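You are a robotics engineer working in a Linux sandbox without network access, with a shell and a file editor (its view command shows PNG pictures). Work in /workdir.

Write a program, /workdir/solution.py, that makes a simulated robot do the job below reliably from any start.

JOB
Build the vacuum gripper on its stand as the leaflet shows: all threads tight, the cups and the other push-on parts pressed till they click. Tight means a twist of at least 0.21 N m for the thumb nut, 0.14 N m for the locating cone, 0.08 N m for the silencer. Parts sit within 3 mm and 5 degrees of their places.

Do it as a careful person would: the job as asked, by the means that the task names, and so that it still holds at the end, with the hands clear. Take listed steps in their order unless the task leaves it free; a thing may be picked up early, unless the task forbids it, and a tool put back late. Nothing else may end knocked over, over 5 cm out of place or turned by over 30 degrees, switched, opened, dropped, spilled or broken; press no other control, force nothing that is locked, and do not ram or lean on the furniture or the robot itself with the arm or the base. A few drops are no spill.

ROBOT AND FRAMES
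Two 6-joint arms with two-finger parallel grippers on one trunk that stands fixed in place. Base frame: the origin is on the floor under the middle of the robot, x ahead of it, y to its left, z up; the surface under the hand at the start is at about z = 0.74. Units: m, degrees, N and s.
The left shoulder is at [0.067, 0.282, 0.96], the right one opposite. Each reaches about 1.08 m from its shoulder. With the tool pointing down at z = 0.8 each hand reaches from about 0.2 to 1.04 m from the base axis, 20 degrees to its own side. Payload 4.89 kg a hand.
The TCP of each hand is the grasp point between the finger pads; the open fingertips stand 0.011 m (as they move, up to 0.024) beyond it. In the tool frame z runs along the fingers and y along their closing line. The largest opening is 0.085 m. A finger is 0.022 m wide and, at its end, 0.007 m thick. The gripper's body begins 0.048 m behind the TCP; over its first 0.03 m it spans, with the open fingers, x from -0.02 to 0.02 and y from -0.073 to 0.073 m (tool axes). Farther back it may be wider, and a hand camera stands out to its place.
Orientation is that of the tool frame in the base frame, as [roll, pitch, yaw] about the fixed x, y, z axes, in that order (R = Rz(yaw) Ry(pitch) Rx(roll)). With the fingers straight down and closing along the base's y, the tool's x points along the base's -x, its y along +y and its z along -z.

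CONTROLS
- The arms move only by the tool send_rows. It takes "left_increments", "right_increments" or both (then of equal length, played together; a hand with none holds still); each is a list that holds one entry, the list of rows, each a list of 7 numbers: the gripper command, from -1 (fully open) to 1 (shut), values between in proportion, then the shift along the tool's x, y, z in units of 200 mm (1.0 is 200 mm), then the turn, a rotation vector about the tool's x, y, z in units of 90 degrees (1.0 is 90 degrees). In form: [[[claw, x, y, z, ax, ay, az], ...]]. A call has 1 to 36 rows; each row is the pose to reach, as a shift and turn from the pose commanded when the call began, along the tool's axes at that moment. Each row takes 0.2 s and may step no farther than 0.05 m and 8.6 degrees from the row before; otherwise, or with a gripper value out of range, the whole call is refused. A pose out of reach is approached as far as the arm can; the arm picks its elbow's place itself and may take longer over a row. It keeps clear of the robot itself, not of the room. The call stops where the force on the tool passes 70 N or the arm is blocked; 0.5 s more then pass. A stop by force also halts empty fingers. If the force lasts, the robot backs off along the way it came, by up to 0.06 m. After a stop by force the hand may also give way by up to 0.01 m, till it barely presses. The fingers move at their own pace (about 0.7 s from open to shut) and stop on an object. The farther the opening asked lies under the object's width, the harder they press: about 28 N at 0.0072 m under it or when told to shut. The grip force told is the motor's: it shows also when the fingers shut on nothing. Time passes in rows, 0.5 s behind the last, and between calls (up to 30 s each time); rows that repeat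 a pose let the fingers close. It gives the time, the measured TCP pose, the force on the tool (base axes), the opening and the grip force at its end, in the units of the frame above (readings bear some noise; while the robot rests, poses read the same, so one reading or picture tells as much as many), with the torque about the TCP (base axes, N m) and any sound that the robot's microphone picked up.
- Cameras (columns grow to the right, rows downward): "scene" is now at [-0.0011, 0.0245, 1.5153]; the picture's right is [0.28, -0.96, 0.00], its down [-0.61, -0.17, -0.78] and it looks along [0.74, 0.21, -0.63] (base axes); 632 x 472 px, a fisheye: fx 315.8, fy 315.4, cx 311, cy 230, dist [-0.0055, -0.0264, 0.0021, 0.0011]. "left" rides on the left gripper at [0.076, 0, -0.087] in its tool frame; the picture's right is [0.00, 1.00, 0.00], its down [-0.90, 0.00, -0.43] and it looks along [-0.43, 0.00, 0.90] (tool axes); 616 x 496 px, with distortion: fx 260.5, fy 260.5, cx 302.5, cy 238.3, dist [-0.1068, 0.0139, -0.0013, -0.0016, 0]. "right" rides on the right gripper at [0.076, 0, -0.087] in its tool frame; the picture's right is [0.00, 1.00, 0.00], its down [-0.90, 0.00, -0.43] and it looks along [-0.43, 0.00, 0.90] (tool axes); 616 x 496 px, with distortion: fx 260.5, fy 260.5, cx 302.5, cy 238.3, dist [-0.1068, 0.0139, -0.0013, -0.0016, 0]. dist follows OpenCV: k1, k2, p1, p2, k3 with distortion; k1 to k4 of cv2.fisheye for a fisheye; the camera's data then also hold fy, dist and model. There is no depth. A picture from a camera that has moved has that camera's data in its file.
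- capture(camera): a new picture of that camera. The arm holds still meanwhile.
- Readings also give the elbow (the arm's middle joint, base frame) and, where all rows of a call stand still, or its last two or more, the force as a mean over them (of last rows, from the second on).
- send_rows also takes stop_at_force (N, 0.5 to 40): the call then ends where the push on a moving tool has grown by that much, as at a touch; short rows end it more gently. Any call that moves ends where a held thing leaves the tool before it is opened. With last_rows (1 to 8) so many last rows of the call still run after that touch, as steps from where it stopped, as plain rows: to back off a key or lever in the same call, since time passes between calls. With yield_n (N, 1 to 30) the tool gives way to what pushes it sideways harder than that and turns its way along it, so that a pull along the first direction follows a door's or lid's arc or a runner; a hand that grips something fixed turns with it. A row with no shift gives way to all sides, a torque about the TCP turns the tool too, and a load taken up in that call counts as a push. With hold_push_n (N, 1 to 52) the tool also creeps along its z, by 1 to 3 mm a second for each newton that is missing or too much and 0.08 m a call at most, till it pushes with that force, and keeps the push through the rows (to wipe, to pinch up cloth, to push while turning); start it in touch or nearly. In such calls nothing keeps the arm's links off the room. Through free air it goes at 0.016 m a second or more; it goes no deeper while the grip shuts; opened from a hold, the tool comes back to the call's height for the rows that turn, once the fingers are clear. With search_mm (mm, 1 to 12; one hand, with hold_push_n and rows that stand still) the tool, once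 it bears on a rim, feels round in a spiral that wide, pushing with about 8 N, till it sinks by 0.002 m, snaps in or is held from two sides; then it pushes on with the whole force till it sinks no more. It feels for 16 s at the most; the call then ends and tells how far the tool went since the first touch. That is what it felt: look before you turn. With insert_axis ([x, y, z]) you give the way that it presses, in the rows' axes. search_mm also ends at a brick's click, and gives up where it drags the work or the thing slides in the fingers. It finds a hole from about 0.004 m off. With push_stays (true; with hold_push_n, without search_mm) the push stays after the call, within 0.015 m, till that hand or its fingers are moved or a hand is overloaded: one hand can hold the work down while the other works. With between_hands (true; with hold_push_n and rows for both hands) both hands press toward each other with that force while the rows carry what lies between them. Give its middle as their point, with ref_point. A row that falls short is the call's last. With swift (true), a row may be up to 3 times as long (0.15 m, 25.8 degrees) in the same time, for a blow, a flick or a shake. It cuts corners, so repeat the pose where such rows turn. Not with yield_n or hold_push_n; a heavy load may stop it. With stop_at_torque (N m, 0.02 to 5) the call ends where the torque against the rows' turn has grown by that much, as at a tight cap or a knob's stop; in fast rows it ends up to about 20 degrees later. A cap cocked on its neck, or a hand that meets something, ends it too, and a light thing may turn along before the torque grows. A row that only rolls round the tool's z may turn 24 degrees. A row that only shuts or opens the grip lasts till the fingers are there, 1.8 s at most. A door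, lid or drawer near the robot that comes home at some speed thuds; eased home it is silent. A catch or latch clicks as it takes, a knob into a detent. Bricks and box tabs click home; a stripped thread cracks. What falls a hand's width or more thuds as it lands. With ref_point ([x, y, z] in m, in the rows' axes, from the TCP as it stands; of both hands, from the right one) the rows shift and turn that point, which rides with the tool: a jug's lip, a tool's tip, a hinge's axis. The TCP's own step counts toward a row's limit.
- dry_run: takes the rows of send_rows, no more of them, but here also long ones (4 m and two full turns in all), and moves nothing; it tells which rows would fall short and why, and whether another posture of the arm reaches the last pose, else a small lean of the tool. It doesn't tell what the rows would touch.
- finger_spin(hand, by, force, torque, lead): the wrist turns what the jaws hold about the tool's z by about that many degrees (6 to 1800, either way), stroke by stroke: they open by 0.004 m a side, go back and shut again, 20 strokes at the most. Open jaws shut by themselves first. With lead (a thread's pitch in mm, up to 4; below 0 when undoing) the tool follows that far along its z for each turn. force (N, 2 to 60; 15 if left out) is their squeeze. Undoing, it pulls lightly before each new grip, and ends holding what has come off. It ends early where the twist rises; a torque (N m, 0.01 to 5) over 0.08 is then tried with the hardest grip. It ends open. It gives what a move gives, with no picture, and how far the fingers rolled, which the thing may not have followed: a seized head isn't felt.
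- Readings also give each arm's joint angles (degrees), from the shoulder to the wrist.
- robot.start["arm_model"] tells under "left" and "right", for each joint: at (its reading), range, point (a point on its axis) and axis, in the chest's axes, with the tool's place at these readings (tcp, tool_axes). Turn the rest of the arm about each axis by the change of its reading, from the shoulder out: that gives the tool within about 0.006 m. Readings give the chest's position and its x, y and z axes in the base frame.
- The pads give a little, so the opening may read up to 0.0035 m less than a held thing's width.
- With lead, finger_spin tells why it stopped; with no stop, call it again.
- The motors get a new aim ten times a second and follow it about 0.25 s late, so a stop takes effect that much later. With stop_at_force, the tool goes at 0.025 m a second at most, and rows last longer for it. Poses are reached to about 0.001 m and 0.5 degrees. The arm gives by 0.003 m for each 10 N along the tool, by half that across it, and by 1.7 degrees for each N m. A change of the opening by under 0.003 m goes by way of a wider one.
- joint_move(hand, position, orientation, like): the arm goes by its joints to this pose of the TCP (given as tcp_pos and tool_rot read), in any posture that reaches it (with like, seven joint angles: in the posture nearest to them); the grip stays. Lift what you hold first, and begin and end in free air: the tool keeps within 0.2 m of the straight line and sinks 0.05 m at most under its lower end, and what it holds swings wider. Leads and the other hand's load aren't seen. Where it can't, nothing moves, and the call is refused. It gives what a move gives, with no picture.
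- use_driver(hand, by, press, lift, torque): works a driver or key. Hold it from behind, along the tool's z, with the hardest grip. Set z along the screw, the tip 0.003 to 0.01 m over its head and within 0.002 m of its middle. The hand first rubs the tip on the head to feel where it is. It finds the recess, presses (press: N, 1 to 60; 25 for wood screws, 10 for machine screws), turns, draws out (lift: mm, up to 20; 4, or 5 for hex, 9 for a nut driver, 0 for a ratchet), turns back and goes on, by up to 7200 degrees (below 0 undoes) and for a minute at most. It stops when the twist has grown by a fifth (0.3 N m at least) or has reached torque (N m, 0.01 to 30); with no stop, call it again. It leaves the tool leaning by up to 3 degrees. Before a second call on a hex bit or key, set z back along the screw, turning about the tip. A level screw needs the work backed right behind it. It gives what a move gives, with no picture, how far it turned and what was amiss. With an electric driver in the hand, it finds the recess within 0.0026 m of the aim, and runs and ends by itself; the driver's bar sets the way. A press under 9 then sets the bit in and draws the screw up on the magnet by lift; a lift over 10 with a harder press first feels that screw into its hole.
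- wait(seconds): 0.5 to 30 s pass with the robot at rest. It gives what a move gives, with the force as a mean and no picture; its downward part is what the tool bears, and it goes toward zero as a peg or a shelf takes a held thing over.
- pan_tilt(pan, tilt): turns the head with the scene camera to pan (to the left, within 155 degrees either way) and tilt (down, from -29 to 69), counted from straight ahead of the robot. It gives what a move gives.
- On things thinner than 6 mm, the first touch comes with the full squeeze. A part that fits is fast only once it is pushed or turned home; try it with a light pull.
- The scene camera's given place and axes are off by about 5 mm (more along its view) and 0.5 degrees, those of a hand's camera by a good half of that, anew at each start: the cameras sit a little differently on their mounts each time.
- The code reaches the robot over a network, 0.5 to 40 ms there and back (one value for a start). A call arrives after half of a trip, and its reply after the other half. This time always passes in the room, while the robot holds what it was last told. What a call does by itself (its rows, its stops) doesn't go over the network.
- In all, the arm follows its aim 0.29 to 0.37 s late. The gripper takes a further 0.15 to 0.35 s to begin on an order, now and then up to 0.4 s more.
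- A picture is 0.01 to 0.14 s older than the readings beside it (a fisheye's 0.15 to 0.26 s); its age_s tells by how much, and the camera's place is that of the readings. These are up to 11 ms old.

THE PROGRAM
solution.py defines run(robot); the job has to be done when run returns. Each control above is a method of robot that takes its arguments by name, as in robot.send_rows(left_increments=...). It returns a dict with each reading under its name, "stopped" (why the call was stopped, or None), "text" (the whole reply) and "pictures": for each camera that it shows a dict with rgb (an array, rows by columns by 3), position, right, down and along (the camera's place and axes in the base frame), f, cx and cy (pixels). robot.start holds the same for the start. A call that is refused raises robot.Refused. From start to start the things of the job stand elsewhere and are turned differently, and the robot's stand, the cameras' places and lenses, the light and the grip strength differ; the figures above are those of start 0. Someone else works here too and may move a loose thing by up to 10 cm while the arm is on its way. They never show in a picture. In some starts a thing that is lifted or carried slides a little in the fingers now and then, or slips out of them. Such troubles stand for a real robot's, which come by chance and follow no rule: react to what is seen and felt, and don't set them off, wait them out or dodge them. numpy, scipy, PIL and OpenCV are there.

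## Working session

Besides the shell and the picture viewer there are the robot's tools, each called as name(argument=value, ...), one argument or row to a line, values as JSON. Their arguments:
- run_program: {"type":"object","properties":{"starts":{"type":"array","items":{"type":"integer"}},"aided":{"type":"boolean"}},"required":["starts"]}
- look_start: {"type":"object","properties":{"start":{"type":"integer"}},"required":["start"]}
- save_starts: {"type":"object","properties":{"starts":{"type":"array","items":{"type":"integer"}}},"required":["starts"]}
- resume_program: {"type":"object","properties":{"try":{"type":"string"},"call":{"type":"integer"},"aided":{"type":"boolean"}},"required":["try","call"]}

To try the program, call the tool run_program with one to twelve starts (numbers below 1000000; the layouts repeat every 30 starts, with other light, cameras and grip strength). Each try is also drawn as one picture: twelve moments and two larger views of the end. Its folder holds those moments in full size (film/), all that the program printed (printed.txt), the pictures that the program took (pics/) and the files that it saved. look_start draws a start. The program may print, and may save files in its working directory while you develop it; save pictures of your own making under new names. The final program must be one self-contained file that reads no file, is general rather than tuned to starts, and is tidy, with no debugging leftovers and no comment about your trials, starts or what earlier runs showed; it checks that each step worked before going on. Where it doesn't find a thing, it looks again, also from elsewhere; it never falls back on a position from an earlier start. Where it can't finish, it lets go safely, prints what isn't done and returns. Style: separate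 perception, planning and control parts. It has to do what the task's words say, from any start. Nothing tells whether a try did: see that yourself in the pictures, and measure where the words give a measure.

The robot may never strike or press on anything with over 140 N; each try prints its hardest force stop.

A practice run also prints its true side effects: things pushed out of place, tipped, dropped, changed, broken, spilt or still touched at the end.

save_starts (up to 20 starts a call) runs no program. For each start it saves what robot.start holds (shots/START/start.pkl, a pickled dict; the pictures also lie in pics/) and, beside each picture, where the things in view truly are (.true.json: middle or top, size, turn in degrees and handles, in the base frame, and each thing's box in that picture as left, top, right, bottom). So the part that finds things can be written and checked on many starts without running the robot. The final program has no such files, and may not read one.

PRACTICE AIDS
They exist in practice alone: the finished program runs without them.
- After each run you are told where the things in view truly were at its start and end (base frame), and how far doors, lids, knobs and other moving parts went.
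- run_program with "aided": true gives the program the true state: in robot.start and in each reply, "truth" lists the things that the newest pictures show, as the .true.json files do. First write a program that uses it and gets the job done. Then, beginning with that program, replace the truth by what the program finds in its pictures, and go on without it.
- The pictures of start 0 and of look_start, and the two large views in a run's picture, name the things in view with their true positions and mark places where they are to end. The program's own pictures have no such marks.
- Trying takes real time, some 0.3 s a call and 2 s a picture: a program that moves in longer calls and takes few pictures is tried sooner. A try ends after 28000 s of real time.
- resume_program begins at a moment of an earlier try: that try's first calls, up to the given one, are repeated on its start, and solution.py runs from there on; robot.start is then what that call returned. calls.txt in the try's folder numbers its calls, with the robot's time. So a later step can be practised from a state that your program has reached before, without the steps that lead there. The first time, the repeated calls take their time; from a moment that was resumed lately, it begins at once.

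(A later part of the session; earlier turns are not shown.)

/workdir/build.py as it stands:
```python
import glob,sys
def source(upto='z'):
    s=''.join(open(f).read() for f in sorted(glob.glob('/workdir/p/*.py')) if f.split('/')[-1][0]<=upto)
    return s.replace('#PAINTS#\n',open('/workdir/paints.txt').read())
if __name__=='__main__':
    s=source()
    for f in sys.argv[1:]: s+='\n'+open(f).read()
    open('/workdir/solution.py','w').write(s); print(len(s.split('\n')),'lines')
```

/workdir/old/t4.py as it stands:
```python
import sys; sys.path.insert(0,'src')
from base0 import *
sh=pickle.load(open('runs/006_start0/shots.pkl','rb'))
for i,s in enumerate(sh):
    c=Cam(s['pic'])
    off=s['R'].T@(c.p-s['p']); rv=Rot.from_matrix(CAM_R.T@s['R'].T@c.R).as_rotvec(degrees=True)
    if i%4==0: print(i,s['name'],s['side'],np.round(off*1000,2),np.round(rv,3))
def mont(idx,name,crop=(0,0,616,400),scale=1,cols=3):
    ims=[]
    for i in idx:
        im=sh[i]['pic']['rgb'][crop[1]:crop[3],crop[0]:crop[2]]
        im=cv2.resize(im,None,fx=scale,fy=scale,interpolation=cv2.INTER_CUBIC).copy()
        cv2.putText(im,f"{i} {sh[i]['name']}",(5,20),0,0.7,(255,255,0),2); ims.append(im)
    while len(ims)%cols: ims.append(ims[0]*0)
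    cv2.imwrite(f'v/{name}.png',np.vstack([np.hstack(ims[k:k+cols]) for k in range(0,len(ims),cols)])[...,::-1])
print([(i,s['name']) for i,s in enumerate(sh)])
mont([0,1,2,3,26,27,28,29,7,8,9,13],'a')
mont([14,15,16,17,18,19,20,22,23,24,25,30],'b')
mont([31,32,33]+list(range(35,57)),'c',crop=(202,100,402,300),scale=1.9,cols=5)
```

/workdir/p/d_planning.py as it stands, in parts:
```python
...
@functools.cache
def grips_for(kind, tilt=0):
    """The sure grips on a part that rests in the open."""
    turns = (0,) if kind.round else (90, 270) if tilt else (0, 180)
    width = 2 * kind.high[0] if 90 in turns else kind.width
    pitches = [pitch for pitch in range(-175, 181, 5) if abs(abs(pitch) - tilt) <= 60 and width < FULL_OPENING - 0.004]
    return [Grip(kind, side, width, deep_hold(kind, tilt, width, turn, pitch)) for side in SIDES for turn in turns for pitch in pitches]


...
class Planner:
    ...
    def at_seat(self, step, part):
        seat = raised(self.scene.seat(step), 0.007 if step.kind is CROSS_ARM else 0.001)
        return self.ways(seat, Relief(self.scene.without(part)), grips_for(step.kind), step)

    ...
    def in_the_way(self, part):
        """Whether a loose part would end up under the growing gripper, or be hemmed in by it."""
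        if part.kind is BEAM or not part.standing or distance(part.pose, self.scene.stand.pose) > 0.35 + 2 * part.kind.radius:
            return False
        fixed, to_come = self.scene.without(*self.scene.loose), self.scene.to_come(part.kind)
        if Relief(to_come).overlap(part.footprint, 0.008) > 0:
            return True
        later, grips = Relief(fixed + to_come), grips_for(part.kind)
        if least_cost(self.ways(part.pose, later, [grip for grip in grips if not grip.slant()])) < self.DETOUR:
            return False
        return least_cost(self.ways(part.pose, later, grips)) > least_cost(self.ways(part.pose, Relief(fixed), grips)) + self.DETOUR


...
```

```bash
cd /workdir && grep -n "grips_for(" p/*.py && sed -i 's/def grips_for(kind, tilt=0):/def grips_for(kind, tilt):/; s/grips_for(step.kind), step)/grips_for(step.kind, 0), step)/; s/Relief(fixed + to_come), grips_for(part.kind)$/Relief(fixed + to_come), grips_for(part.kind, 0)/' p/d_planning.py && grep -n "grips_for(" p/*.py && (timeout 570 python t4.py 32,33,35,37,40,43,46,49,52,57 > o1.txt 2>&1 & (timeout 570 python t4.py 32,40 f) > o2.txt 2>&1; wait); cut -c1-500 o1.txt; cut -c1-200 o2.txt
```

```text
p/d_planning.py:72:def grips_for(kind, tilt=0):
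p/d_planning.py:99:    return grips_for(part.kind, min(map(abs, part.kind.tilts), key=lambda tilt: abs(tilt - part.tilt)))
p/d_planning.py:253:        return self.ways(seat, Relief(self.scene.without(part)), grips_for(step.kind), step)
p/d_planning.py:281:        tipping = {grip: (0, None) for grip in grips_for(part.kind, tilt) if grip.slant() in (40, 45)}
p/d_planning.py:441:        later, grips = Relief(fixed + to_come), grips_for(part.kind)
p/d_planning.py:72:def grips_for(kind, tilt):
p/d_planning.py:99:    return grips_for(part.kind, min(map(abs, part.kind.tilts), key=lambda tilt: abs(tilt - part.tilt)))
p/d_planning.py:253:        return self.ways(seat, Relief(self.scene.without(part)), grips_for(step.kind, 0), step)
p/d_planning.py:281:        tipping = {grip: (0, None) for grip in grips_for(part.kind, tilt) if grip.slant() in (40, 45)}
p/d_planning.py:441:        later, grips = Relief(fixed + to_come), grips_for(part.kind, 0)
32 23 moves, cpu 18 routes 6 risk 70.7 rows 592 cup:r0>0 beam:l15 cros:l20 cros:l0 thum:r0 thum:r0>0 thum:l0 ejec:r0 sile:r0 filt:r5 plug:r10 sens:r0 cone:r0 cone:r30>0 cone:l0 spri:r10 spri:r0 spri:l20 spri:l0 cup:r10 cup:r0 cup:r25 cup:r0
33 23 moves, cpu 21 routes 7 risk 67.1 rows 557 sile:r0>0 spri:r0>0 beam:r5 cros:l20 cros:l0 thum:r0 thum:l0 ejec:r35 sile:r0 filt:r20 plug:r10 sens:r0 cone:r0 cone:r0>0 cone:l0 spri:r0 spri:r10 spri:l20 spri:r0 cup:r0 cup:r10 cup:r25 cup:r0
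35 24 moves, cpu 20 routes 8 risk 75.2 rows 608 cup:r0>0 beam:l5 cros:l5 cros:l0 thum:r0 thum:r5>0 thum:l0 ejec:r25 sile:r0>0 sile:l0 filt:r10 plug:l0 sens:r5 cone:r0 cone:r0>0 cone:l0 spri:r10 spri:l20 spri:l10 spri:r10 cup:r0 cup:l20 cup:l10 cup:r20
37 27 moves, cpu 26 routes 8 risk 79.1 rows 616 ejec:l5>0 spri:r0>0 spri:r0>0 beam:l5 cros:l0 cros:l0 thum:l20>0 thum:l0 thum:r0>0 thum:l0 ejec:l0 sile:r0>0 sile:l0 filt:r30 plug:l15 sens:r10 cone:l0 cone:r0>0 cone:l0 spri:l15 spri:r0 spri:l5 spri:l0 cup:l25 cup:r20 cup:l5 cup:r20
40 23 moves, cpu 16 routes 7 risk 78.7 rows 623 beam:l10 cros:l20 cros:l0 thum:r0 thum:r20>0 thum:l0 ejec:r10 sile:r0 filt:r0 plug:r10 sens:r0 cone:r20>0 cone:r0 cone:r0>0 cone:l0 spri:r0 spri:r15 spri:l20 spri:r0 cup:r5 cup:r10 cup:r25 cup:r0
43 30 moves, cpu 28 routes 8 risk 86.2 rows 711 ejec:l30>0 cone:r0>0 thum:l5>0 spri:l5>0 spri:r0>0 beam:l5 cros:l5 cros:l0 thum:r45>0 thum:r0 thum:l0 ejec:l0 sile:r0>0 sile:l0 filt:r15 plug:r30>0 plug:l5 sens:r5 cone:r0 cone:r5>0 cone:l0 spri:l0 spri:l20 spri:l0 spri:r0>0 spri:l10 cup:r0 cup:r25 cup:r10 cup:l15
46 27 moves, cpu 24 routes 7 risk 77.9 rows 627 cone:r0>0 thum:l25>0 spri:l0>0 beam:l5 cros:l10 cros:l0 thum:r0 thum:r0>0 thum:l0 ejec:r15 sile:r0>0 sile:l0 filt:l5 plug:r0>0 plug:l5 sens:r20 cone:r0 cone:r0>0 cone:l0 spri:r10 spri:l30 spri:l10 spri:l0 cup:r0 cup:r20 cup:l10 cup:r5
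49 27 moves, cpu 22 routes 7 risk 77.7 rows 609 filt:r0>0 thum:r20>0 spri:l5>0 beam:l0 cros:l10 cros:l0 thum:r0 thum:r0>0 thum:l0 ejec:r15 sile:r40>0 sile:l0 filt:r5 plug:l20>0 plug:l5 sens:r0 cone:r0 cone:r0>0 cone:l0 spri:r0 spri:r20 spri:l0 spri:l10 cup:l0 cup:r20 cup:r5 cup:l10
52 25 moves, cpu 17 routes 6 risk 73.6 rows 642 filt:r20>0 thum:r0>0 spri:l20>0 beam:l15 cros:l20 cros:l0 thum:r0 thum:r5>0 thum:l0 ejec:r0 sile:r0 filt:r0 plug:r10 sens:r0 cone:r0 cone:r15>0 cone:l0 spri:l15 spri:r10 spri:l20 spri:l0 cup:r0 cup:r10 cup:r25 cup:r0
57 27 moves, cpu 20 routes 7 risk 73.0 rows 595 sile:l5>0 spri:r5>0 beam:l5 cros:l0 cros:l0 thum:r0>0 thum:l0 thum:r25>0 thum:l0 ejec:r30 sile:l0 filt:r25 plug:r0>0 plug:l0 sens:r10 cone:r0 cone:r0>0 cone:l0 spri:r30 spri:l0 spri:l5 spri:l5 cup:r30 cup:l0 cup:r20 cup:r0>0 cup:l5
32 47 moves, cpu 75 routes 13 risk 87.4 rows 1004 cup:r0>0 beam:l15 cros:l20 cros:l0 
  [thumb nut 90 at 0.89,0.28] thum:l90>90 thum:l45>0 thum:r0 
  [thumb nut 90 at 0.67,-0.24] thum:r45>0 thum:r0>0 thum:l0 
  [ejector 180 at 0.99,-0.29] ejec:r177>180(9s) ejec:r135>90 ejec:r45>0 ejec:r0 
  [silencer 90 at 0.77,-0.14] sile:r100>90 sile:r45>0 sile:r0 
  [filter 90 at 0.68,0.25] filt:l45>0 filt:r5 
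  [plug 90 at 1.00,-0.10] sweep(6s) plug:r105>90 plug:r45>0 plug:r10 
  [sensor 180 at 0.91,0.17] sens:l135>90(3s) sens:l45>0 sens:l0 
  [cone 90 at 0.95,-0.32] cone:r45>0 cone:r0 
  [cone 90 at 0.84,0.26] cone:l60>0 cone:l0 
  [spring 90 at 1.00,-0.05] sweep(6s) sweep(5s) spri:r45>0 spri:r10 
  [spring 90 at 0.76,0.17] spri:l45>0 spri:r0 
  [spring 90 at 0.79,0.13] spri:l90>90(6s) spri:l45>0 spri:l20 
  [spring 90 at 0.92,-0.28] spri:r45>0 spri:r0 
  [cup 180 at 0.95,0.17] cup:l135>90 cup:l45>0 cup:r10 
  [cup 90 at 0.97,-0.40] cup:r45>0 cup:r0 
  [cup 90 at 0.72,-0.37] cup:r45>0 cup:r25 
  [cup 90 at 0.67,0.22] cup:l45>0 cup:l0
40 46 moves, cpu 70 routes 12 risk 86.0 rows 987 beam:l10 cros:l20 cros:l0 
  [thumb nut 180 at 0.90,0.26] thum:l135>90(3s) thum:l45>0 thum:r20>0 thum:r0 
  [thumb nut 180 at 0.89,0.25] thum:l135>90 thum:l45>0 thum:l0 
  [ejector 90 at 0.93,-0.28] ejec:r90>90 ejec:r45>0 ejec:r0 
  [silencer 90 at 0.81,-0.15] sweep(15s) sile:r75>90 sile:r40>0 sile:r0 
  [filter 180 at 0.76,-0.17] filt:l140>90 filt:l45>0 filt:r5 
  [plug 90 at 0.74,-0.20] plug:l45>0 plug:r10 
  [sensor 90 at 0.71,0.03] sens:r90>90(8s) sens:l45>0 sens:l0 
  [cone 90 at 0.72,-0.17] cone:r90>90 cone:r45>0 cone:r0 
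  [cone 90 at 0.76,-0.32] cone:r55>0 cone:r0>0 cone:l0 
  [spring 90 at 0.87,-0.29] spri:r55>0 spri:r15 
  [spring 90 at 0.69,0.29] spri:l45>0 spri:r10 
  [spring 90 at 0.90,0.22] spri:l45>0 spri:l20 
  [spring 90 at 0.97,0.01] sweep(3s) STUCK:spring 2 on the left cross arm 
  [cup 180 at 0.94,0.26] cup:l135>90 cup:l45>0 cup:r0 
  [cup 90 at 0.77,0.26] cup:l60>0 cup:r10 
  [cup 90 at 0.93,-0.38] cup:r90>90 cup:r45>0 cup:r25 
  [cup 90 at 0.79,-0.33] cup:r45>0 cup:r0
```

```bash
cd /workdir && cp -r p p_ctx9a && python build.py src/devhook.py src/exp_drop.py && python -c "import solution"
```

```text
2313 lines
```

run_program(
  starts=[84,85,86,87,88,89,90,91,92,93,94,96],
  aided=true,
)

```text
start 84: the program ran to its end; ended at 3444 s after 1970 calls; force stops 0; side effects: none; picture: runs/030_start84/film.png
truly, at the start (base frame, m): gripper beam middle [0.802, 0.325, 0.766], turned 177.0 degrees; cross arm middle [0.84, 0.58, 0.766], turned 83.0 degrees; coil spring middle [0.997, 0.178, 0.752], turned 49.0 degrees; coil spring middle [0.779, -0.113, 0.752], turned 35.0 degrees; cross arm middle [0.857, 0.479, 0.766], turned 105.0 degrees; coil spring middle [0.824, -0.135, 0.752], turned 50.0 degrees; coil spring middle [0.769, 0.082, 0.752], turned -147.0 degrees; thumb nut middle [0.735, -0.367, 0.75], turned 30.0 degrees; locating cone middle [0.814, -0.062, 0.775], turned -156.0 degrees; bellows cup middle [0.673, -0.157, 0.755], turned -74.0 degrees; bellows cup middle [0.724, 0.143, 0.755], turned 1.0 degrees; thumb nut middle [0.66, -0.503, 0.75], turned 167.0 degrees; locating cone middle [0.847, -0.483, 0.775], turned 169.0 degrees; bellows cup middle [1.035, -0.114, 0.755], turned 72.0 degrees; bellows cup middle [0.743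, -0.234, 0.755], turned 8.0 degrees; vacuum ejector middle [0.915, -0.398, 0.759], turned -47.0 degrees
truly, at the end (base frame, m): gripper beam middle [0.855, 0.05, 0.811], turned -91.0 degrees; cross arm middle [0.856, 0.138, 0.837], turned 89.0 degrees; coil spring middle [0.997, 0.178, 0.752], turned 49.0 degrees; coil spring middle [0.779, -0.113, 0.752], turned 35.0 degrees; cross arm middle [0.854, -0.038, 0.837], turned 89.0 degrees; coil spring middle [0.824, -0.135, 0.752], turned 50.0 degrees; coil spring middle [0.719, 0.04, 0.752], turned -163.0 degrees; thumb nut middle [0.854, -0.038, 0.835], turned 178.0 degrees; locating cone middle [0.88, -0.359, 0.775], turned 176.0 degrees; bellows cup middle [0.673, -0.157, 0.755], turned -74.0 degrees; bellows cup middle [0.92, -0.261, 0.755], turned -44.0 degrees; thumb nut middle [0.856, 0.138, 0.835], turned -28.0 degrees; locating cone middle [0.847, -0.483, 0.775], turned 169.0 degrees; bellows cup middle [1.035, -0.114, 0.755], turned 72.0 degrees; bellows cup middle [0.743, -0.234, 0.755], turned 8.0 degrees; vacuum ejector middle [0.855, 0.05, 0.83], turned -91.0 degrees
Taking stock again, because the plug has left the fingers (on purpose).
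Taking stock again, because the plug has left the fingers (on purpose).
Taking stock again, because the cup has left the fingers (on purpose).
Taking stock again, because the thumb nut has left the fingers (on purpose).
Taking stock again, because the ejector has left the fingers (on purpose).
Taking stock again, because the ejector has left the fingers (on purpose).
Taking stock again, because the ejector has left the fingers (on purpose).
Taking stock again, because the ejector has left the fingers (on purpose).
Taking stock again, because the fingers did not close on the part as they should.
Taking stock again, because the silencer has left the fingers (on purpose).
Taking stock again, because the plug has left the fingers (on purpose).
Taking stock again, because no way was found to fit the plug.
Taking stock again, because no way was found to fit the plug.
Stopping, because no way was found to fit the plug.
Not done: plug, sensor, right cone, left cone, spring 1 on the right cross arm, spring 2 on the right cross arm, spring 1 on the left cross arm, spring 2 on the left cross arm, cup 1 on the right cross arm, cup 2 on the right cross arm, cup 1 on the left cross arm, cup 2 on the left cross arm.

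start 85: the program ran to its end; ended at 3547 s after 2047 calls; force stops 0; side effects: none; picture: runs/030_start85/film.png
truly, at the start (base frame, m): gripper beam middle [0.922, 0.205, 0.767], turned 100.0 degrees; cross arm middle [0.842, 0.422, 0.766], turned -89.0 degrees; coil spring middle [0.75, -0.069, 0.752], turned -121.0 degrees; coil spring middle [0.759, 0.144, 0.752], turned 107.0 degrees; cross arm middle [0.773, 0.529, 0.766], turned -80.0 degrees; coil spring middle [0.738, 0.277, 0.752], turned -90.0 degrees; coil spring middle [0.661, 0.192, 0.752], turned 13.0 degrees; thumb nut middle [0.738, -0.506, 0.75], turned 78.0 degrees; locating cone middle [0.805, -0.309, 0.775], turned 17.0 degrees; bellows cup middle [0.952, -0.396, 0.755], turned -115.0 degrees; bellows cup middle [0.854, -0.185, 0.755], turned -179.0 degrees; thumb nut middle [0.763, -0.165, 0.75], turned -33.0 degrees; locating cone middle [0.702, -0.395, 0.775], turned -19.0 degrees; bellows cup middle [0.694, 0.025, 0.755], turned -8.0 degrees; bellows cup middle [0.694, -0.177, 0.755], turned 127.0 degrees; vacuum ejector middle [0.963, -0.105, 0.759], turned -91.0 degrees
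truly, at the end (base frame, m): gripper beam middle [0.855, 0.05, 0.811], turned -91.0 degrees; cross arm middle [0.854, -0.038, 0.837], turned -91.0 degrees; coil spring middle [0.761, -0.037, 0.843], turned -170.0 degrees; coil spring middle [0.912, 0.114, 0.757], turned 154.0 degrees; cross arm middle [0.856, 0.138, 0.837], turned -91.0 degrees; coil spring middle [0.764, 0.139, 0.843], turned -146.0 degrees; thumb nut middle [0.856, 0.138, 0.835], turned -98.0 degrees; locating cone middle [0.853, -0.094, 0.846], turned 155.0 degrees; bellows cup middle [0.952, -0.396, 0.755], turned -115.0 degrees; bellows cup middle [0.854, -0.185, 0.755], turned -179.0 degrees; thumb nut middle [0.854, -0.038, 0.835], turned 85.0 degrees; locating cone middle [0.857, 0.194, 0.846], turned 172.0 degrees; bellows cup middle [0.694, 0.025, 0.755], turned -8.0 degrees; bellows cup middle [0.694, -0.177, 0.755], turned 127.0 degrees; vacuum ejector middle [0.855, 0.05, 0.83], turned -91.0 degrees; silencer middle [0.855, 0.075, 0.859], turned 16.0 degrees
Taking stock again, because the beam has left the fingers.
Taking stock again, because a part was heard to pop off.
Taking stock again, because the filter has left the fingers (on purpose).
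Taking stock again, because the filter has left the fingers (on purpose).
Taking stock again, because the cone has left the fingers (on purpose).
Taking stock again, because the spring is not where it was.
Taking stock again, because the spring has left the fingers (on purpose).
Taking stock again, because the spring is not where it was.
Taking stock again, because the spring has left the fingers (on purpose).
Taking stock again, because the spring has left the fingers (on purpose).
Taking stock again, because the spring has left the fingers (on purpose).
Taking stock again, because no way was found to fit the spring 2 on the left cross arm.
Taking stock again, because no way was found to fit the spring 2 on the left cross arm.
Stopping, because no way was found to fit the spring 2 on the left cross arm.
Not done: spring 2 on the left cross arm, cup 1 on the right cross arm, cup 2 on the right cross arm, cup 1 on the left cross arm, cup 2 on the left cross arm.

start 86: the program ran to its end; ended at 4319 s after 2360 calls; force stops 0; side effects: none; picture: runs/030_start86/film.png
truly, at the start (base frame, m): gripper beam middle [0.794, 0.255, 0.766], turned 71.0 degrees; cross arm middle [0.851, 0.472, 0.766], turned -90.0 degrees; coil spring middle [0.959, 0.116, 0.752], turned 27.0 degrees; coil spring middle [0.662, 0.307, 0.752], turned -75.0 degrees; cross arm middle [0.776, 0.58, 0.766], turned 56.0 degrees; coil spring middle [0.801, 0.0, 0.752], turned -113.0 degrees; coil spring middle [0.742, 0.019, 0.752], turned -175.0 degrees; thumb nut middle [0.709, -0.279, 0.75], turned 28.0 degrees; locating cone middle [0.974, -0.423, 0.775], turned 93.0 degrees; bellows cup middle [0.937, -0.031, 0.755], turned -171.0 degrees; bellows cup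 middle [0.841, -0.156, 0.755], turned -144.0 degrees; thumb nut middle [0.658, -0.033, 0.75], turned 93.0 degrees; locating cone middle [0.769, -0.354, 0.775], turned 9.0 degrees; bellows cup middle [0.782, -0.296, 0.755], turned 123.0 degrees; bellows cup middle [0.637, -0.13, 0.755], turned -158.0 degrees; vacuum ejector middle [0.929, -0.18, 0.759], turned -111.0 degrees
truly, at the end (base frame, m): gripper beam middle [0.855, 0.1, 0.811], turned -90.0 degrees; cross arm middle [0.725, 0.096, 0.783], turned 0.0 degrees; coil spring middle [0.74, 0.421, 0.752], turned 174.0 degrees; cross arm middle [0.855, 0.013, 0.837], turned -90.0 degrees; coil spring middle [0.761, -0.22, 0.752], turned 176.0 degrees; thumb nut middle [0.709, -0.279, 0.75], turned 28.0 degrees; locating cone middle [0.974, -0.423, 0.775], turned 93.0 degrees; bellows cup middle [0.861, -0.398, 0.755], turned 164.0 degrees; bellows cup middle [0.841, -0.156, 0.755], turned -144.0 degrees; thumb nut middle [0.658, -0.033, 0.75], turned 93.0 degrees; locating cone middle [0.769, -0.354, 0.775], turned 9.0 degrees; bellows cup middle [0.782, -0.296, 0.755], turned 123.0 degrees; bellows cup middle [0.637, -0.13, 0.755], turned -158.0 degrees; vacuum ejector middle [0.929, -0.18, 0.759], turned -111.0 degrees; silencer middle [0.932, -0.348, 0.76], turned 159.0 degrees; vacuum filter middle [0.751, -0.053, 0.757], turned -131.0 degrees
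Taking stock again, because the cross arm has left the fingers (on purpose).
Taking stock again, because the cross arm has left the fingers (on purpose).
Taking stock again, because the fingers did not close on the part as they should.
Taking stock again, because the fingers did not close on the part as they should.
Taking stock again, because the cross arm has left the fingers (on purpose).
Taking stock again, because the cross arm is not where it was.
Taking stock again, because the spring has left the fingers (on purpose).
Taking stock again, because no way was found to fit the left cross arm.
Taking stock again, because the spring is not where it was.
Taking stock again, because no way was found to fit the left cross arm.
Taking stock again, because no way was found to fit the left cross arm.
Stopping, because no way was found to fit the left cross arm.
Not done: left cross arm, right thumb nut, left thumb nut, ejector, silencer, filter, plug, sensor, right cone, left cone, spring 1 on the right cross arm, spring 2 on the right cross arm, spring 1 on the left cross arm, spring 2 on the left cross arm, cup 1 on the right cross arm, cup 2 on the right cross arm, cup 1 on the left cross arm, cup 2 on the left cross arm.

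start 87: the program ran to its end; ended at 4061 s after 2341 calls; force stops 0; side effects: none; picture: runs/030_start87/film.png
truly, at the start (base frame, m): gripper beam middle [0.794, 0.382, 0.766], turned -1.0 degrees; cross arm middle [0.746, 0.524, 0.766], turned -98.0 degrees; coil spring middle [0.712, 0.144, 0.752], turned 130.0 degrees; coil spring middle [0.938, 0.288, 0.752], turned -105.0 degrees; cross arm middle [0.778, 0.646, 0.766], turned 66.0 degrees; coil spring middle [0.982, 0.005, 0.752], turned 36.0 degrees; coil spring middle [0.872, 0.009, 0.752], turned 92.0 degrees; thumb nut middle [0.872, -0.312, 0.75], turned -57.0 degrees; locating cone middle [0.804, -0.237, 0.775], turned -134.0 degrees; bellows cup middle [0.788, -0.341, 0.755], turned 113.0 degrees; bellows cup middle [1.027, -0.069, 0.755], turned -29.0 degrees; thumb nut middle [1.049, -0.265, 0.75], turned -173.0 degrees; locating cone middle [0.664, -0.33, 0.775], turned 58.0 degrees; bellows cup middle [0.919, -0.115, 0.755], turned -90.0 degrees; bellows cup middle [0.698, -0.046, 0.755], turned -173.0 degrees; vacuum ejector middle [0.923, -0.416, 0.759], turned -156.0 degrees
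truly, at the end (base frame, m): gripper beam middle [0.855, 0.15, 0.811], turned -91.0 degrees; cross arm middle [0.854, 0.062, 0.837], turned -91.0 degrees; coil spring middle [0.763, 0.063, 0.843], turned 127.0 degrees; cross arm middle [0.856, 0.238, 0.837], turned 90.0 degrees; coil spring middle [0.765, 0.245, 0.749], turned -161.0 degrees; thumb nut middle [0.854, 0.062, 0.835], turned 77.0 degrees; locating cone middle [0.853, 0.006, 0.846], turned 33.0 degrees; bellows cup middle [0.788, -0.341, 0.755], turned 113.0 degrees; bellows cup middle [1.027, -0.069, 0.755], turned -29.0 degrees; thumb nut middle [0.856, 0.238, 0.835], turned 5.0 degrees; locating cone middle [0.857, 0.294, 0.846], turned 178.0 degrees; bellows cup middle [0.919, -0.115, 0.755], turned -90.0 degrees; bellows cup middle [0.698, -0.046, 0.755], turned -173.0 degrees; vacuum ejector middle [0.855, 0.15, 0.83], turned -91.0 degrees; silencer middle [0.855, 0.175, 0.859], turned 104.0 degrees; vacuum filter middle [0.855, 0.125, 0.856], turned -7.0 degrees
Taking stock again, because a part was heard to pop off.
Taking stock again, because the sensor has left the fingers (on purpose).
Taking stock again, because the cone has left the fingers (on purpose).
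Taking stock again, because the cone has left the fingers.
Taking stock again, because the cone has left the fingers (on purpose).
Taking stock again, because the spring has left the fingers.
Taking stock again, because the spring has left the fingers (on purpose).
Taking stock again, because the spring has left the fingers (on purpose).
Taking stock again, because no way was found to fit the spring 2 on the left cross arm.
Taking stock again, because no way was found to fit the spring 2 on the left cross arm.
Stopping, because no way was found to fit the spring 2 on the left cross arm.
Not done: spring 2 on the left cross arm, cup 1 on the right cross arm, cup 2 on the right cross arm, cup 1 on the left cross arm, cup 2 on the left cross arm.

start 88: the program did not end by itself; ended at 826 s after 495 calls; force stops 0; side effects: none; picture: runs/030_start88/film.png
truly, at the start (base frame, m): gripper beam middle [0.834, 0.323, 0.766], turned -7.0 degrees; cross arm middle [0.985, 0.445, 0.766], turned -91.0 degrees; coil spring middle [0.644, 0.115, 0.752], turned -23.0 degrees; coil spring middle [0.777, 0.201, 0.752], turned -12.0 degrees; cross arm middle [0.775, 0.6, 0.766], turned -138.0 degrees; coil spring middle [0.648, -0.037, 0.752], turned -50.0 degrees; coil spring middle [0.985, 0.137, 0.752], turned -173.0 degrees; thumb nut middle [0.728, 0.11, 0.75], turned 95.0 degrees; locating cone middle [0.725, -0.183, 0.775], turned -62.0 degrees; bellows cup middle [0.678, -0.256, 0.755], turned 22.0 degrees; bellows cup middle [0.806, -0.036, 0.755], turned -121.0 degrees; thumb nut middle [0.869, -0.323, 0.75], turned 31.0 degrees; locating cone middle [0.738, -0.401, 0.775], turned 32.0 degrees; bellows cup middle [0.817, -0.201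, 0.755], turned -119.0 degrees; bellows cup middle [0.924, -0.12, 0.755], turned -98.0 degrees; vacuum ejector middle [1.019, -0.313, 0.759], turned -39.0 degrees
truly, at the end (base frame, m): gripper beam middle [0.855, 0.1, 0.811], turned -90.0 degrees; cross arm middle [0.855, 0.071, 0.807], turned 90.0 degrees; coil spring middle [0.644, 0.115, 0.752], turned -23.0 degrees; coil spring middle [0.72, 0.26, 0.752], turned 6.0 degrees; cross arm middle [0.775, 0.6, 0.766], turned -138.0 degrees; coil spring middle [0.648, -0.037, 0.752], turned -50.0 degrees; coil spring middle [0.938, 0.54, 0.752], turned -147.0 degrees; thumb nut middle [0.728, 0.11, 0.75], turned 95.0 degrees; locating cone middle [0.725, -0.183, 0.775], turned -62.0 degrees; bellows cup middle [0.678, -0.256, 0.755], turned 22.0 degrees; bellows cup middle [0.92, -0.22, 0.755], turned -136.0 degrees; thumb nut middle [0.869, -0.323, 0.75], turned 31.0 degrees; locating cone middle [0.738, -0.401, 0.775], turned 32.0 degrees; bellows cup middle [0.817, -0.201, 0.755], turned -119.0 degrees; bellows cup middle [0.924, -0.12, 0.755], turned -98.0 degrees; vacuum ejector middle [1.019, -0.313, 0.759], turned -39.0 degrees
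Taking stock again, because the silencer has left the fingers (on purpose).
Taking stock again, because the cross arm has left the fingers (on purpose).

start 89: the program ran to its end; ended at 4602 s after 2536 calls; force stops 0; side effects: none; picture: runs/030_start89/film.png
truly, at the start (base frame, m): gripper beam middle [0.845, 0.291, 0.766], turned -26.0 degrees; cross arm middle [0.778, 0.519, 0.766], turned 94.0 degrees; coil spring middle [0.721, 0.123, 0.752], turned 136.0 degrees; coil spring middle [0.77, -0.009, 0.752], turned -165.0 degrees; cross arm middle [0.831, 0.459, 0.766], turned -95.0 degrees; coil spring middle [0.745, -0.125, 0.752], turned 114.0 degrees; coil spring middle [0.758, -0.063, 0.752], turned 154.0 degrees; thumb nut middle [0.865, -0.168, 0.75], turned -13.0 degrees; locating cone middle [0.824, -0.241, 0.775], turned 90.0 degrees; bellows cup middle [0.673, -0.131, 0.755], turned 135.0 degrees; bellows cup middle [0.965, -0.208, 0.755], turned -161.0 degrees; thumb nut middle [0.841, -0.108, 0.75], turned -113.0 degrees; locating cone middle [0.936, -0.115, 0.775], turned -88.0 degrees; bellows cup middle [0.773, -0.483, 0.755], turned -79.0 degrees; bellows cup middle [0.984, -0.351, 0.755], turned 31.0 degrees; vacuum ejector middle [0.702, -0.343, 0.759], turned -49.0 degrees
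truly, at the end (base frame, m): gripper beam middle [0.855, 0.05, 0.811], turned -91.0 degrees; cross arm middle [0.856, 0.138, 0.837], turned 89.0 degrees; coil spring middle [0.761, -0.036, 0.843], turned 109.0 degrees; cross arm middle [0.853, -0.037, 0.837], turned -91.0 degrees; coil spring middle [0.757, 0.134, 0.749], turned -129.0 degrees; coil spring middle [0.763, 0.14, 0.843], turned -19.0 degrees; thumb nut middle [0.854, -0.038, 0.835], turned 60.0 degrees; locating cone middle [0.857, 0.194, 0.846], turned -75.0 degrees; bellows cup middle [0.673, -0.131, 0.755], turned 135.0 degrees; bellows cup middle [0.965, -0.208, 0.755], turned -161.0 degrees; thumb nut middle [0.856, 0.138, 0.835], turned 29.0 degrees; locating cone middle [0.853, -0.094, 0.846], turned 34.0 degrees; bellows cup middle [0.773, -0.483, 0.755], turned -79.0 degrees; bellows cup middle [0.984, -0.351, 0.755], turned 31.0 degrees; vacuum ejector middle [0.855, 0.05, 0.83], turned -91.0 degrees; silencer middle [0.855, 0.075, 0.859], turned 91.0 degrees
Taking stock again, because the fingers did not close on the part as they should.
Taking stock again, because the ejector has left the fingers (on purpose).
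Taking stock again, because the silencer has left the fingers (on purpose).
Taking stock again, because the silencer has left the fingers (on purpose).
Taking stock again, because the silencer has left the fingers (on purpose).
Taking stock again, because a part was heard to pop off.
Taking stock again, because the sensor has left the fingers (on purpose).
Taking stock again, because the spring has left the fingers (on purpose).
Taking stock again, because the spring has left the fingers (on purpose).
Taking stock again, because the spring has left the fingers (on purpose).
Taking stock again, because no way was found to fit the spring 2 on the left cross arm.
Taking stock again, because no way was found to fit the spring 2 on the left cross arm.
Stopping, because no way was found to fit the spring 2 on the left cross arm.
Not done: spring 2 on the left cross arm, cup 1 on the right cross arm, cup 2 on the right cross arm, cup 1 on the left cross arm, cup 2 on the left cross arm.

start 90: the program ran to its end; ended at 2901 s after 1692 calls; force stops 0; side effects: vg coupling on the floor; picture: runs/030_start90/film.png
truly, at the start (base frame, m): gripper beam middle [0.886, 0.223, 0.766], turned 28.0 degrees; cross arm middle [0.819, 0.397, 0.766], turned -89.0 degrees; coil spring middle [0.754, -0.093, 0.752], turned -35.0 degrees; coil spring middle [0.746, 0.023, 0.752], turned 106.0 degrees; cross arm middle [0.88, 0.476, 0.766], turned 101.0 degrees; coil spring middle [0.753, -0.054, 0.752], turned -11.0 degrees; coil spring middle [0.809, -0.096, 0.752], turned 6.0 degrees; thumb nut middle [0.764, -0.37, 0.75], turned -78.0 degrees; locating cone middle [0.825, -0.391, 0.775], turned 2.0 degrees; bellows cup middle [1.022, -0.104, 0.755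], turned 116.0 degrees; bellows cup middle [1.003, -0.225, 0.755], turned -47.0 degrees; thumb nut middle [0.966, -0.047, 0.75], turned -74.0 degrees; locating cone middle [0.908, -0.133, 0.775], turned 163.0 degrees; bellows cup middle [0.645, -0.359, 0.755], turned -123.0 degrees; bellows cup middle [0.704, -0.094, 0.755], turned 91.0 degrees; vacuum ejector middle [0.696, -0.247, 0.759], turned 118.0 degrees
truly, at the end (base frame, m): gripper beam middle [0.855, 0.05, 0.811], turned -91.0 degrees; cross arm middle [0.854, -0.038, 0.837], turned -91.0 degrees; coil spring middle [0.754, -0.093, 0.752], turned -35.0 degrees; coil spring middle [0.75, 0.106, 0.752], turned 102.0 degrees; cross arm middle [0.856, 0.137, 0.837], turned 89.0 degrees; coil spring middle [0.899, -0.359, 0.752], turned -41.0 degrees; thumb nut middle [0.856, 0.138, 0.835], turned 144.0 degrees; locating cone middle [0.825, -0.391, 0.775], turned 2.0 degrees; bellows cup middle [1.023, -0.104, 0.755], turned 116.0 degrees; bellows cup middle [1.003, -0.225, 0.755], turned -47.0 degrees; thumb nut middle [0.854, -0.038, 0.835], turned 69.0 degrees; locating cone middle [0.908, -0.133, 0.775], turned 163.0 degrees; bellows cup middle [0.645, -0.359, 0.755], turned -123.0 degrees; bellows cup middle [0.704, -0.094, 0.755], turned 91.0 degrees; vacuum ejector middle [0.855, 0.05, 0.83], turned -91.0 degrees; silencer middle [0.855, 0.075, 0.859], turned 13.0 degrees
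Taking stock again, because the cross arm has left the fingers (on purpose).
Taking stock again, because the silencer is not where it was.
Taking stock again, because the filter has left the fingers.
Taking stock again, because the plug has left the fingers (on purpose).
Taking stock again, because no way was found to fit the plug.
Taking stock again, because no way was found to fit the plug.
Stopping, because no way was found to fit the plug.
Not done: plug, sensor, right cone, left cone, spring 1 on the right cross arm, spring 2 on the right cross arm, spring 1 on the left cross arm, spring 2 on the left cross arm, cup 1 on the right cross arm, cup 2 on the right cross arm, cup 1 on the left cross arm, cup 2 on the left cross arm.

start 91: the program ran to its end; ended at 2048 s after 1191 calls; force stops 0; side effects: none; picture: runs/030_start91/film.png
truly, at the start (base frame, m): gripper beam middle [0.865, 0.3, 0.766], turned -2.0 degrees; cross arm middle [0.989, 0.405, 0.766], turned -89.0 degrees; coil spring middle [0.732, 0.043, 0.752], turned 114.0 degrees; coil spring middle [0.849, 0.192, 0.752], turned -125.0 degrees; cross arm middle [0.826, 0.514, 0.766], turned 86.0 degrees; coil spring middle [0.961, 0.176, 0.752], turned 178.0 degrees; coil spring middle [0.749, -0.414, 0.752], turned -168.0 degrees; thumb nut middle [0.67, -0.357, 0.75], turned -6.0 degrees; locating cone middle [0.895, -0.347, 0.775], turned -74.0 degrees; bellows cup middle [0.888, -0.101, 0.755], turned -176.0 degrees; bellows cup middle [1.119, -0.35, 0.755], turned 112.0 degrees; thumb nut middle [0.85, -0.298, 0.75], turned 139.0 degrees; locating cone middle [0.727, -0.233, 0.775], turned -152.0 degrees; bellows cup middle [1.053, -0.23, 0.755], turned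 -167.0 degrees; bellows cup middle [0.814, -0.504, 0.755], turned 147.0 degrees; vacuum ejector middle [0.959, -0.519, 0.759], turned -65.0 degrees
truly, at the end (base frame, m): gripper beam middle [0.855, 0.05, 0.811], turned -91.0 degrees; cross arm middle [0.854, -0.038, 0.837], turned -90.0 degrees; coil spring middle [0.732, 0.043, 0.752], turned 114.0 degrees; cross arm middle [0.856, 0.138, 0.837], turned 90.0 degrees; coil spring middle [0.961, 0.176, 0.752], turned 178.0 degrees; coil spring middle [0.749, -0.414, 0.752], turned -168.0 degrees; thumb nut middle [0.856, 0.138, 0.835], turned 171.0 degrees; locating cone middle [0.895, -0.347, 0.775], turned -74.0 degrees; bellows cup middle [0.76, -0.14, 0.755], turned 171.0 degrees; bellows cup middle [1.119, -0.35, 0.755], turned 112.0 degrees; thumb nut middle [0.854, -0.038, 0.835], turned -91.0 degrees; locating cone middle [0.727, -0.233, 0.775], turned -152.0 degrees; bellows cup middle [1.053, -0.23, 0.755], turned -167.0 degrees; bellows cup middle [0.814, -0.504, 0.755], turned 147.0 degrees; vacuum ejector middle [0.855, 0.05, 0.83], turned -91.0 degrees; silencer middle [0.859, -0.008, 0.847], turned -46.0 degrees
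Taking stock again, because the ejector has left the fingers (on purpose).
Taking stock again, because the ejector has left the fingers (on purpose).
Taking stock again, because the ejector has left the fingers (on purpose).
Taking stock again, because the silencer has left the fingers (on purpose).
Taking stock again, because no way was found to fit the silencer.
Taking stock again, because no way was found to fit the silencer.
Stopping, because no way was found to fit the silencer.
Not done: silencer, filter, plug, sensor, right cone, left cone, spring 1 on the right cross arm, spring 2 on the right cross arm, spring 1 on the left cross arm, spring 2 on the left cross arm, cup 1 on the right cross arm, cup 2 on the right cross arm, cup 1 on the left cross arm, cup 2 on the left cross arm.

start 92: the program ran to its end; ended at 5078 s after 2876 calls; force stops 0; side effects: none; picture: runs/030_start92/film.png
truly, at the start (base frame, m): gripper beam middle [0.853, 0.169, 0.766], turned -21.0 degrees; cross arm middle [0.755, 0.357, 0.766], turned 75.0 degrees; coil spring middle [0.656, 0.009, 0.752], turned 58.0 degrees; coil spring middle [0.703, -0.008, 0.752], turned -157.0 degrees; cross arm middle [0.767, 0.448, 0.766], turned 83.0 degrees; coil spring middle [0.65, -0.117, 0.752], turned -112.0 degrees; coil spring middle [0.91, -0.224, 0.752], turned 173.0 degrees; thumb nut middle [0.933, -0.382, 0.75], turned -29.0 degrees; locating cone middle [0.754, -0.519, 0.775], turned -121.0 degrees; bellows cup middle [0.731, -0.583, 0.755], turned -164.0 degrees; bellows cup middle [1.049, -0.347, 0.755], turned 118.0 degrees; thumb nut middle [0.956, -0.229, 0.75], turned 148.0 degrees; locating cone middle [1.089, -0.451, 0.775], turned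 -98.0 degrees; bellows cup middle [0.808, -0.181, 0.755], turned -106.0 degrees; bellows cup middle [0.7, -0.107, 0.755], turned -164.0 degrees; vacuum ejector middle [0.853, -0.43, 0.759], turned -69.0 degrees
truly, at the end (base frame, m): gripper beam middle [0.855, -0.05, 0.811], turned -91.0 degrees; cross arm middle [0.853, -0.138, 0.837], turned 89.0 degrees; coil spring middle [0.656, 0.009, 0.752], turned 58.0 degrees; coil spring middle [0.703, -0.008, 0.752], turned -157.0 degrees; cross arm middle [0.856, 0.038, 0.837], turned 90.0 degrees; coil spring middle [0.65, -0.117, 0.752], turned -112.0 degrees; coil spring middle [1.011, -0.332, 0.752], turned -166.0 degrees; thumb nut middle [0.854, -0.138, 0.835], turned 144.0 degrees; locating cone middle [0.754, -0.519, 0.775], turned -121.0 degrees; bellows cup middle [0.731, -0.583, 0.755], turned -164.0 degrees; bellows cup middle [1.049, -0.347, 0.755], turned 118.0 degrees; thumb nut middle [0.856, 0.038, 0.835], turned 70.0 degrees; locating cone middle [1.089, -0.451, 0.775], turned -98.0 degrees; bellows cup middle [0.801, -0.32, 0.755], turned 170.0 degrees; bellows cup middle [0.7, -0.107, 0.755], turned -164.0 degrees; vacuum ejector middle [0.864, -0.24, 0.755], turned 105.0 degrees
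Taking stock again, because the cup has left the fingers (on purpose).
Taking stock again, because the cross arm has left the fingers (on purpose).
Taking stock again, because the fingers did not close on the part as they should.
Taking stock again, because the cross arm is not where it was.
Taking stock again, because no way was found to fit the left cross arm.
Taking stock again, because the spot for the cross arm is taken.
Taking stock again, because the spot for the cross arm is taken.
Taking stock again, because the thumb nut has left the fingers (on purpose).
Taking stock again, because the right thumb nut did not come down its thread.
Taking stock again, because the thumb nut has left the fingers (on purpose).
Taking stock again, because the thumb nut has left the fingers (on purpose).
Taking stock again, because the thumb nut has left the fingers (on purpose).
Taking stock again, because the fingers met something on their way into a nook.
Taking stock again, because the fingers met something on their way into a nook.
Taking stock again, because the fingers met something on their way into a nook.
Taking stock again, because the thumb nut has left the fingers.
the ejector has left the fingers (on purpose)
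Stopping, because DEV cap.
Not done: ejector, silencer, filter, plug, sensor, right cone, left cone, spring 1 on the right cross arm, spring 2 on the right cross arm, spring 1 on the left cross arm, spring 2 on the left cross arm, cup 1 on the right cross arm, cup 2 on the right cross arm, cup 1 on the left cross arm, cup 2 on the left cross arm.

start 93: the program ran to its end; ended at 3970 s after 2318 calls; force stops 0; side effects: none; picture: runs/030_start93/film.png
truly, at the start (base frame, m): gripper beam middle [0.82, 0.108, 0.766], turned 1.0 degrees; cross arm middle [0.901, 0.274, 0.766], turned 104.0 degrees; coil spring middle [0.719, 0.011, 0.752], turned 74.0 degrees; coil spring middle [0.811, -0.24, 0.752], turned -98.0 degrees; cross arm middle [0.887, 0.491, 0.766], turned -51.0 degrees; coil spring middle [0.701, -0.174, 0.752], turned -144.0 degrees; coil spring middle [0.845, -0.175, 0.752], turned 139.0 degrees; thumb nut middle [0.734, -0.094, 0.75], turned 93.0 degrees; locating cone middle [0.707, -0.602, 0.775], turned 127.0 degrees; bellows cup middle [0.857, -0.5, 0.755], turned -74.0 degrees; bellows cup middle [0.681, -0.285, 0.755], turned -169.0 degrees; thumb nut middle [0.857, -0.245, 0.75], turned -85.0 degrees; locating cone middle [0.765, -0.532, 0.775], turned -94.0 degrees; bellows cup middle [0.737, -0.369, 0.755], turned 32.0 degrees; bellows cup middle [0.681, -0.436, 0.755], turned -51.0 degrees; vacuum ejector middle [1.073, -0.541, 0.759], turned -151.0 degrees
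truly, at the end (base frame, m): gripper beam middle [0.855, -0.05, 0.811], turned -91.0 degrees; cross arm middle [0.854, -0.137, 0.837], turned 89.0 degrees; coil spring middle [0.764, 0.039, 0.843], turned 65.0 degrees; coil spring middle [0.946, -0.139, 0.843], turned -119.0 degrees; cross arm middle [0.856, 0.038, 0.837], turned -91.0 degrees; coil spring middle [0.761, -0.137, 0.843], turned 146.0 degrees; coil spring middle [0.948, 0.038, 0.843], turned 139.0 degrees; thumb nut middle [0.856, 0.038, 0.835], turned -45.0 degrees; locating cone middle [0.857, 0.094, 0.846], turned -16.0 degrees; bellows cup middle [0.948, 0.037, 0.87], turned -33.0 degrees; bellows cup middle [0.762, -0.136, 0.87], turned -32.0 degrees; thumb nut middle [0.854, -0.138, 0.835], turned 114.0 degrees; locating cone middle [0.853, -0.194, 0.846], turned 114.0 degrees; bellows cup middle [0.946, -0.139, 0.87], turned 57.0 degrees; bellows cup middle [0.764, 0.039, 0.87], turned -16.0 degrees; vacuum ejector middle [0.855, -0.05, 0.83], turned -90.0 degrees
Taking stock again, because the filter has left the fingers (on purpose).
Taking stock again, because the plug has left the fingers (on purpose).
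Taking stock again, because the plug has left the fingers (on purpose).
Taking stock again, because the plug has left the fingers (on purpose).
Taking stock again, because the cone has left the fingers (on purpose).
Taking stock again, because the spring has left the fingers (on purpose).
Taking stock again, because the fingers did not close on the part as they should.
Taking stock again, because the cup has left the fingers (on purpose).
The gripper is built.

start 94: the program did not end by itself; ended at 1007 s after 583 calls; force stops 0; side effects: none; picture: runs/030_start94/film.png
truly, at the start (base frame, m): gripper beam middle [0.866, 0.254, 0.766], turned -160.0 degrees; cross arm middle [0.792, 0.526, 0.766], turned -99.0 degrees; coil spring middle [0.735, 0.083, 0.752], turned 33.0 degrees; coil spring middle [0.951, -0.038, 0.752], turned -38.0 degrees; cross arm middle [0.826, 0.421, 0.766], turned 102.0 degrees; coil spring middle [0.642, -0.17, 0.752], turned 128.0 degrees; coil spring middle [0.689, 0.005, 0.752], turned -134.0 degrees; thumb nut middle [0.739, -0.326, 0.75], turned -178.0 degrees; locating cone middle [0.796, -0.442, 0.775], turned -131.0 degrees; bellows cup middle [0.88, -0.302, 0.755], turned -36.0 degrees; bellows cup middle [1.0, -0.176, 0.755], turned -74.0 degrees; thumb nut middle [0.981, -0.408, 0.75], turned -79.0 degrees; locating cone middle [0.89, -0.239, 0.775], turned -3.0 degrees; bellows cup middle [0.684, -0.298, 0.755], turned 130.0 degrees; bellows cup middle [0.692, -0.402, 0.755], turned 56.0 degrees; vacuum ejector middle [0.845, -0.132, 0.759], turned -145.0 degrees
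truly, at the end (base frame, m): gripper beam middle [0.855, 0.05, 0.811], turned -90.0 degrees; cross arm middle [0.855, -0.037, 0.837], turned -90.0 degrees; coil spring middle [0.735, 0.083, 0.752], turned 33.0 degrees; coil spring middle [0.819, -0.181, 0.752], turned -17.0 degrees; cross arm middle [0.853, 0.185, 0.805], turned -92.0 degrees; coil spring middle [0.642, -0.17, 0.752], turned 128.0 degrees; coil spring middle [0.689, 0.005, 0.752], turned -134.0 degrees; thumb nut middle [0.739, -0.326, 0.75], turned -178.0 degrees; locating cone middle [0.796, -0.442, 0.775], turned -131.0 degrees; bellows cup middle [0.88, -0.302, 0.755], turned -36.0 degrees; bellows cup middle [1.0, -0.176, 0.755], turned -74.0 degrees; thumb nut middle [0.981, -0.408, 0.75], turned -79.0 degrees; locating cone middle [0.89, -0.239, 0.775], turned -3.0 degrees; bellows cup middle [0.684, -0.298, 0.755], turned 130.0 degrees; bellows cup middle [0.692, -0.402, 0.755], turned 56.0 degrees; vacuum ejector middle [0.761, -0.12, 0.759], turned -120.0 degrees
Taking stock again, because the fingers did not close on the part as they should.
Taking stock again, because the beam has left the fingers (on purpose).
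Taking stock again, because the cross arm has left the fingers (on purpose).
Taking stock again, because the cross arm has left the fingers (on purpose).

start 96: the program ran to its end; ended at 4908 s after 2717 calls; force stops 0; side effects: none; picture: runs/030_start96/film.png
truly, at the start (base frame, m): gripper beam middle [0.809, 0.321, 0.766], turned -9.0 degrees; cross arm middle [0.913, 0.578, 0.766], turned -110.0 degrees; coil spring middle [0.654, 0.12, 0.752], turned -176.0 degrees; coil spring middle [0.695, 0.083, 0.752], turned 55.0 degrees; cross arm middle [0.87, 0.466, 0.766], turned 97.0 degrees; coil spring middle [0.892, 0.185, 0.752], turned 91.0 degrees; coil spring middle [0.75, 0.131, 0.752], turned 99.0 degrees; thumb nut middle [0.8, -0.118, 0.75], turned -151.0 degrees; locating cone middle [0.815, -0.187, 0.775], turned 132.0 degrees; bellows cup middle [0.861, -0.089, 0.755], turned 59.0 degrees; bellows cup middle [0.873, -0.317, 0.755], turned -141.0 degrees; thumb nut middle [0.898, -0.241, 0.75], turned 56.0 degrees; locating cone middle [0.735, -0.347, 0.775], turned -74.0 degrees; bellows cup middle [0.735, 0.028, 0.755], turned -99.0 degrees; bellows cup middle [0.82, -0.411, 0.755], turned -86.0 degrees; vacuum ejector middle [0.756, -0.282, 0.759], turned -23.0 degrees
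truly, at the end (base frame, m): gripper beam middle [0.855, 0.05, 0.811], turned -91.0 degrees; cross arm middle [0.854, -0.038, 0.837], turned -91.0 degrees; coil spring middle [0.654, 0.12, 0.752], turned -176.0 degrees; coil spring middle [0.732, -0.119, 0.749], turned 16.0 degrees; cross arm middle [0.856, 0.138, 0.837], turned -91.0 degrees; coil spring middle [0.946, -0.038, 0.843], turned 49.0 degrees; coil spring middle [0.701, 0.2, 0.752], turned 105.0 degrees; thumb nut middle [0.856, 0.138, 0.835], turned -134.0 degrees; locating cone middle [0.853, -0.094, 0.846], turned -87.0 degrees; bellows cup middle [0.741, -0.481, 0.755], turned -142.0 degrees; bellows cup middle [0.873, -0.317, 0.755], turned -141.0 degrees; thumb nut middle [0.854, -0.038, 0.835], turned -155.0 degrees; locating cone middle [0.856, 0.194, 0.846], turned 86.0 degrees; bellows cup middle [0.735, 0.028, 0.755], turned -99.0 degrees; bellows cup middle [0.82, -0.411, 0.755], turned -86.0 degrees; vacuum ejector middle [0.855, 0.05, 0.83], turned -91.0 degrees
Taking stock again, because the cup has left the fingers.
Taking stock again, because the cross arm has left the fingers.
Taking stock again, because the cross arm has left the fingers (on purpose).
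Taking stock again, because the cross arm has left the fingers (on purpose).
Taking stock again, because the cross arm has left the fingers (on purpose).
Taking stock again, because the spot for the cross arm is taken.
Taking stock again, because the spot for the cross arm is taken.
Taking stock again, because the cross arm has left the fingers.
Taking stock again, because the left cross arm is not seen on its seat.
Taking stock again, because the cross arm has left the fingers.
Taking stock again, because the cross arm has left the fingers (on purpose).
Taking stock again, because the thumb nut has left the fingers (on purpose).
Taking stock again, because the fingers did not close on the part as they should.
Taking stock again, because the thumb nut has left the fingers (on purpose).
Taking stock again, because the spring has left the fingers (on purpose).
the spring has left the fingers (on purpose)
Stopping, because DEV cap.
Not done: spring 2 on the right cross arm, spring 1 on the left cross arm, spring 2 on the left cross arm, cup 1 on the right cross arm, cup 2 on the right cross arm, cup 1 on the left cross arm, cup 2 on the left cross arm.
```

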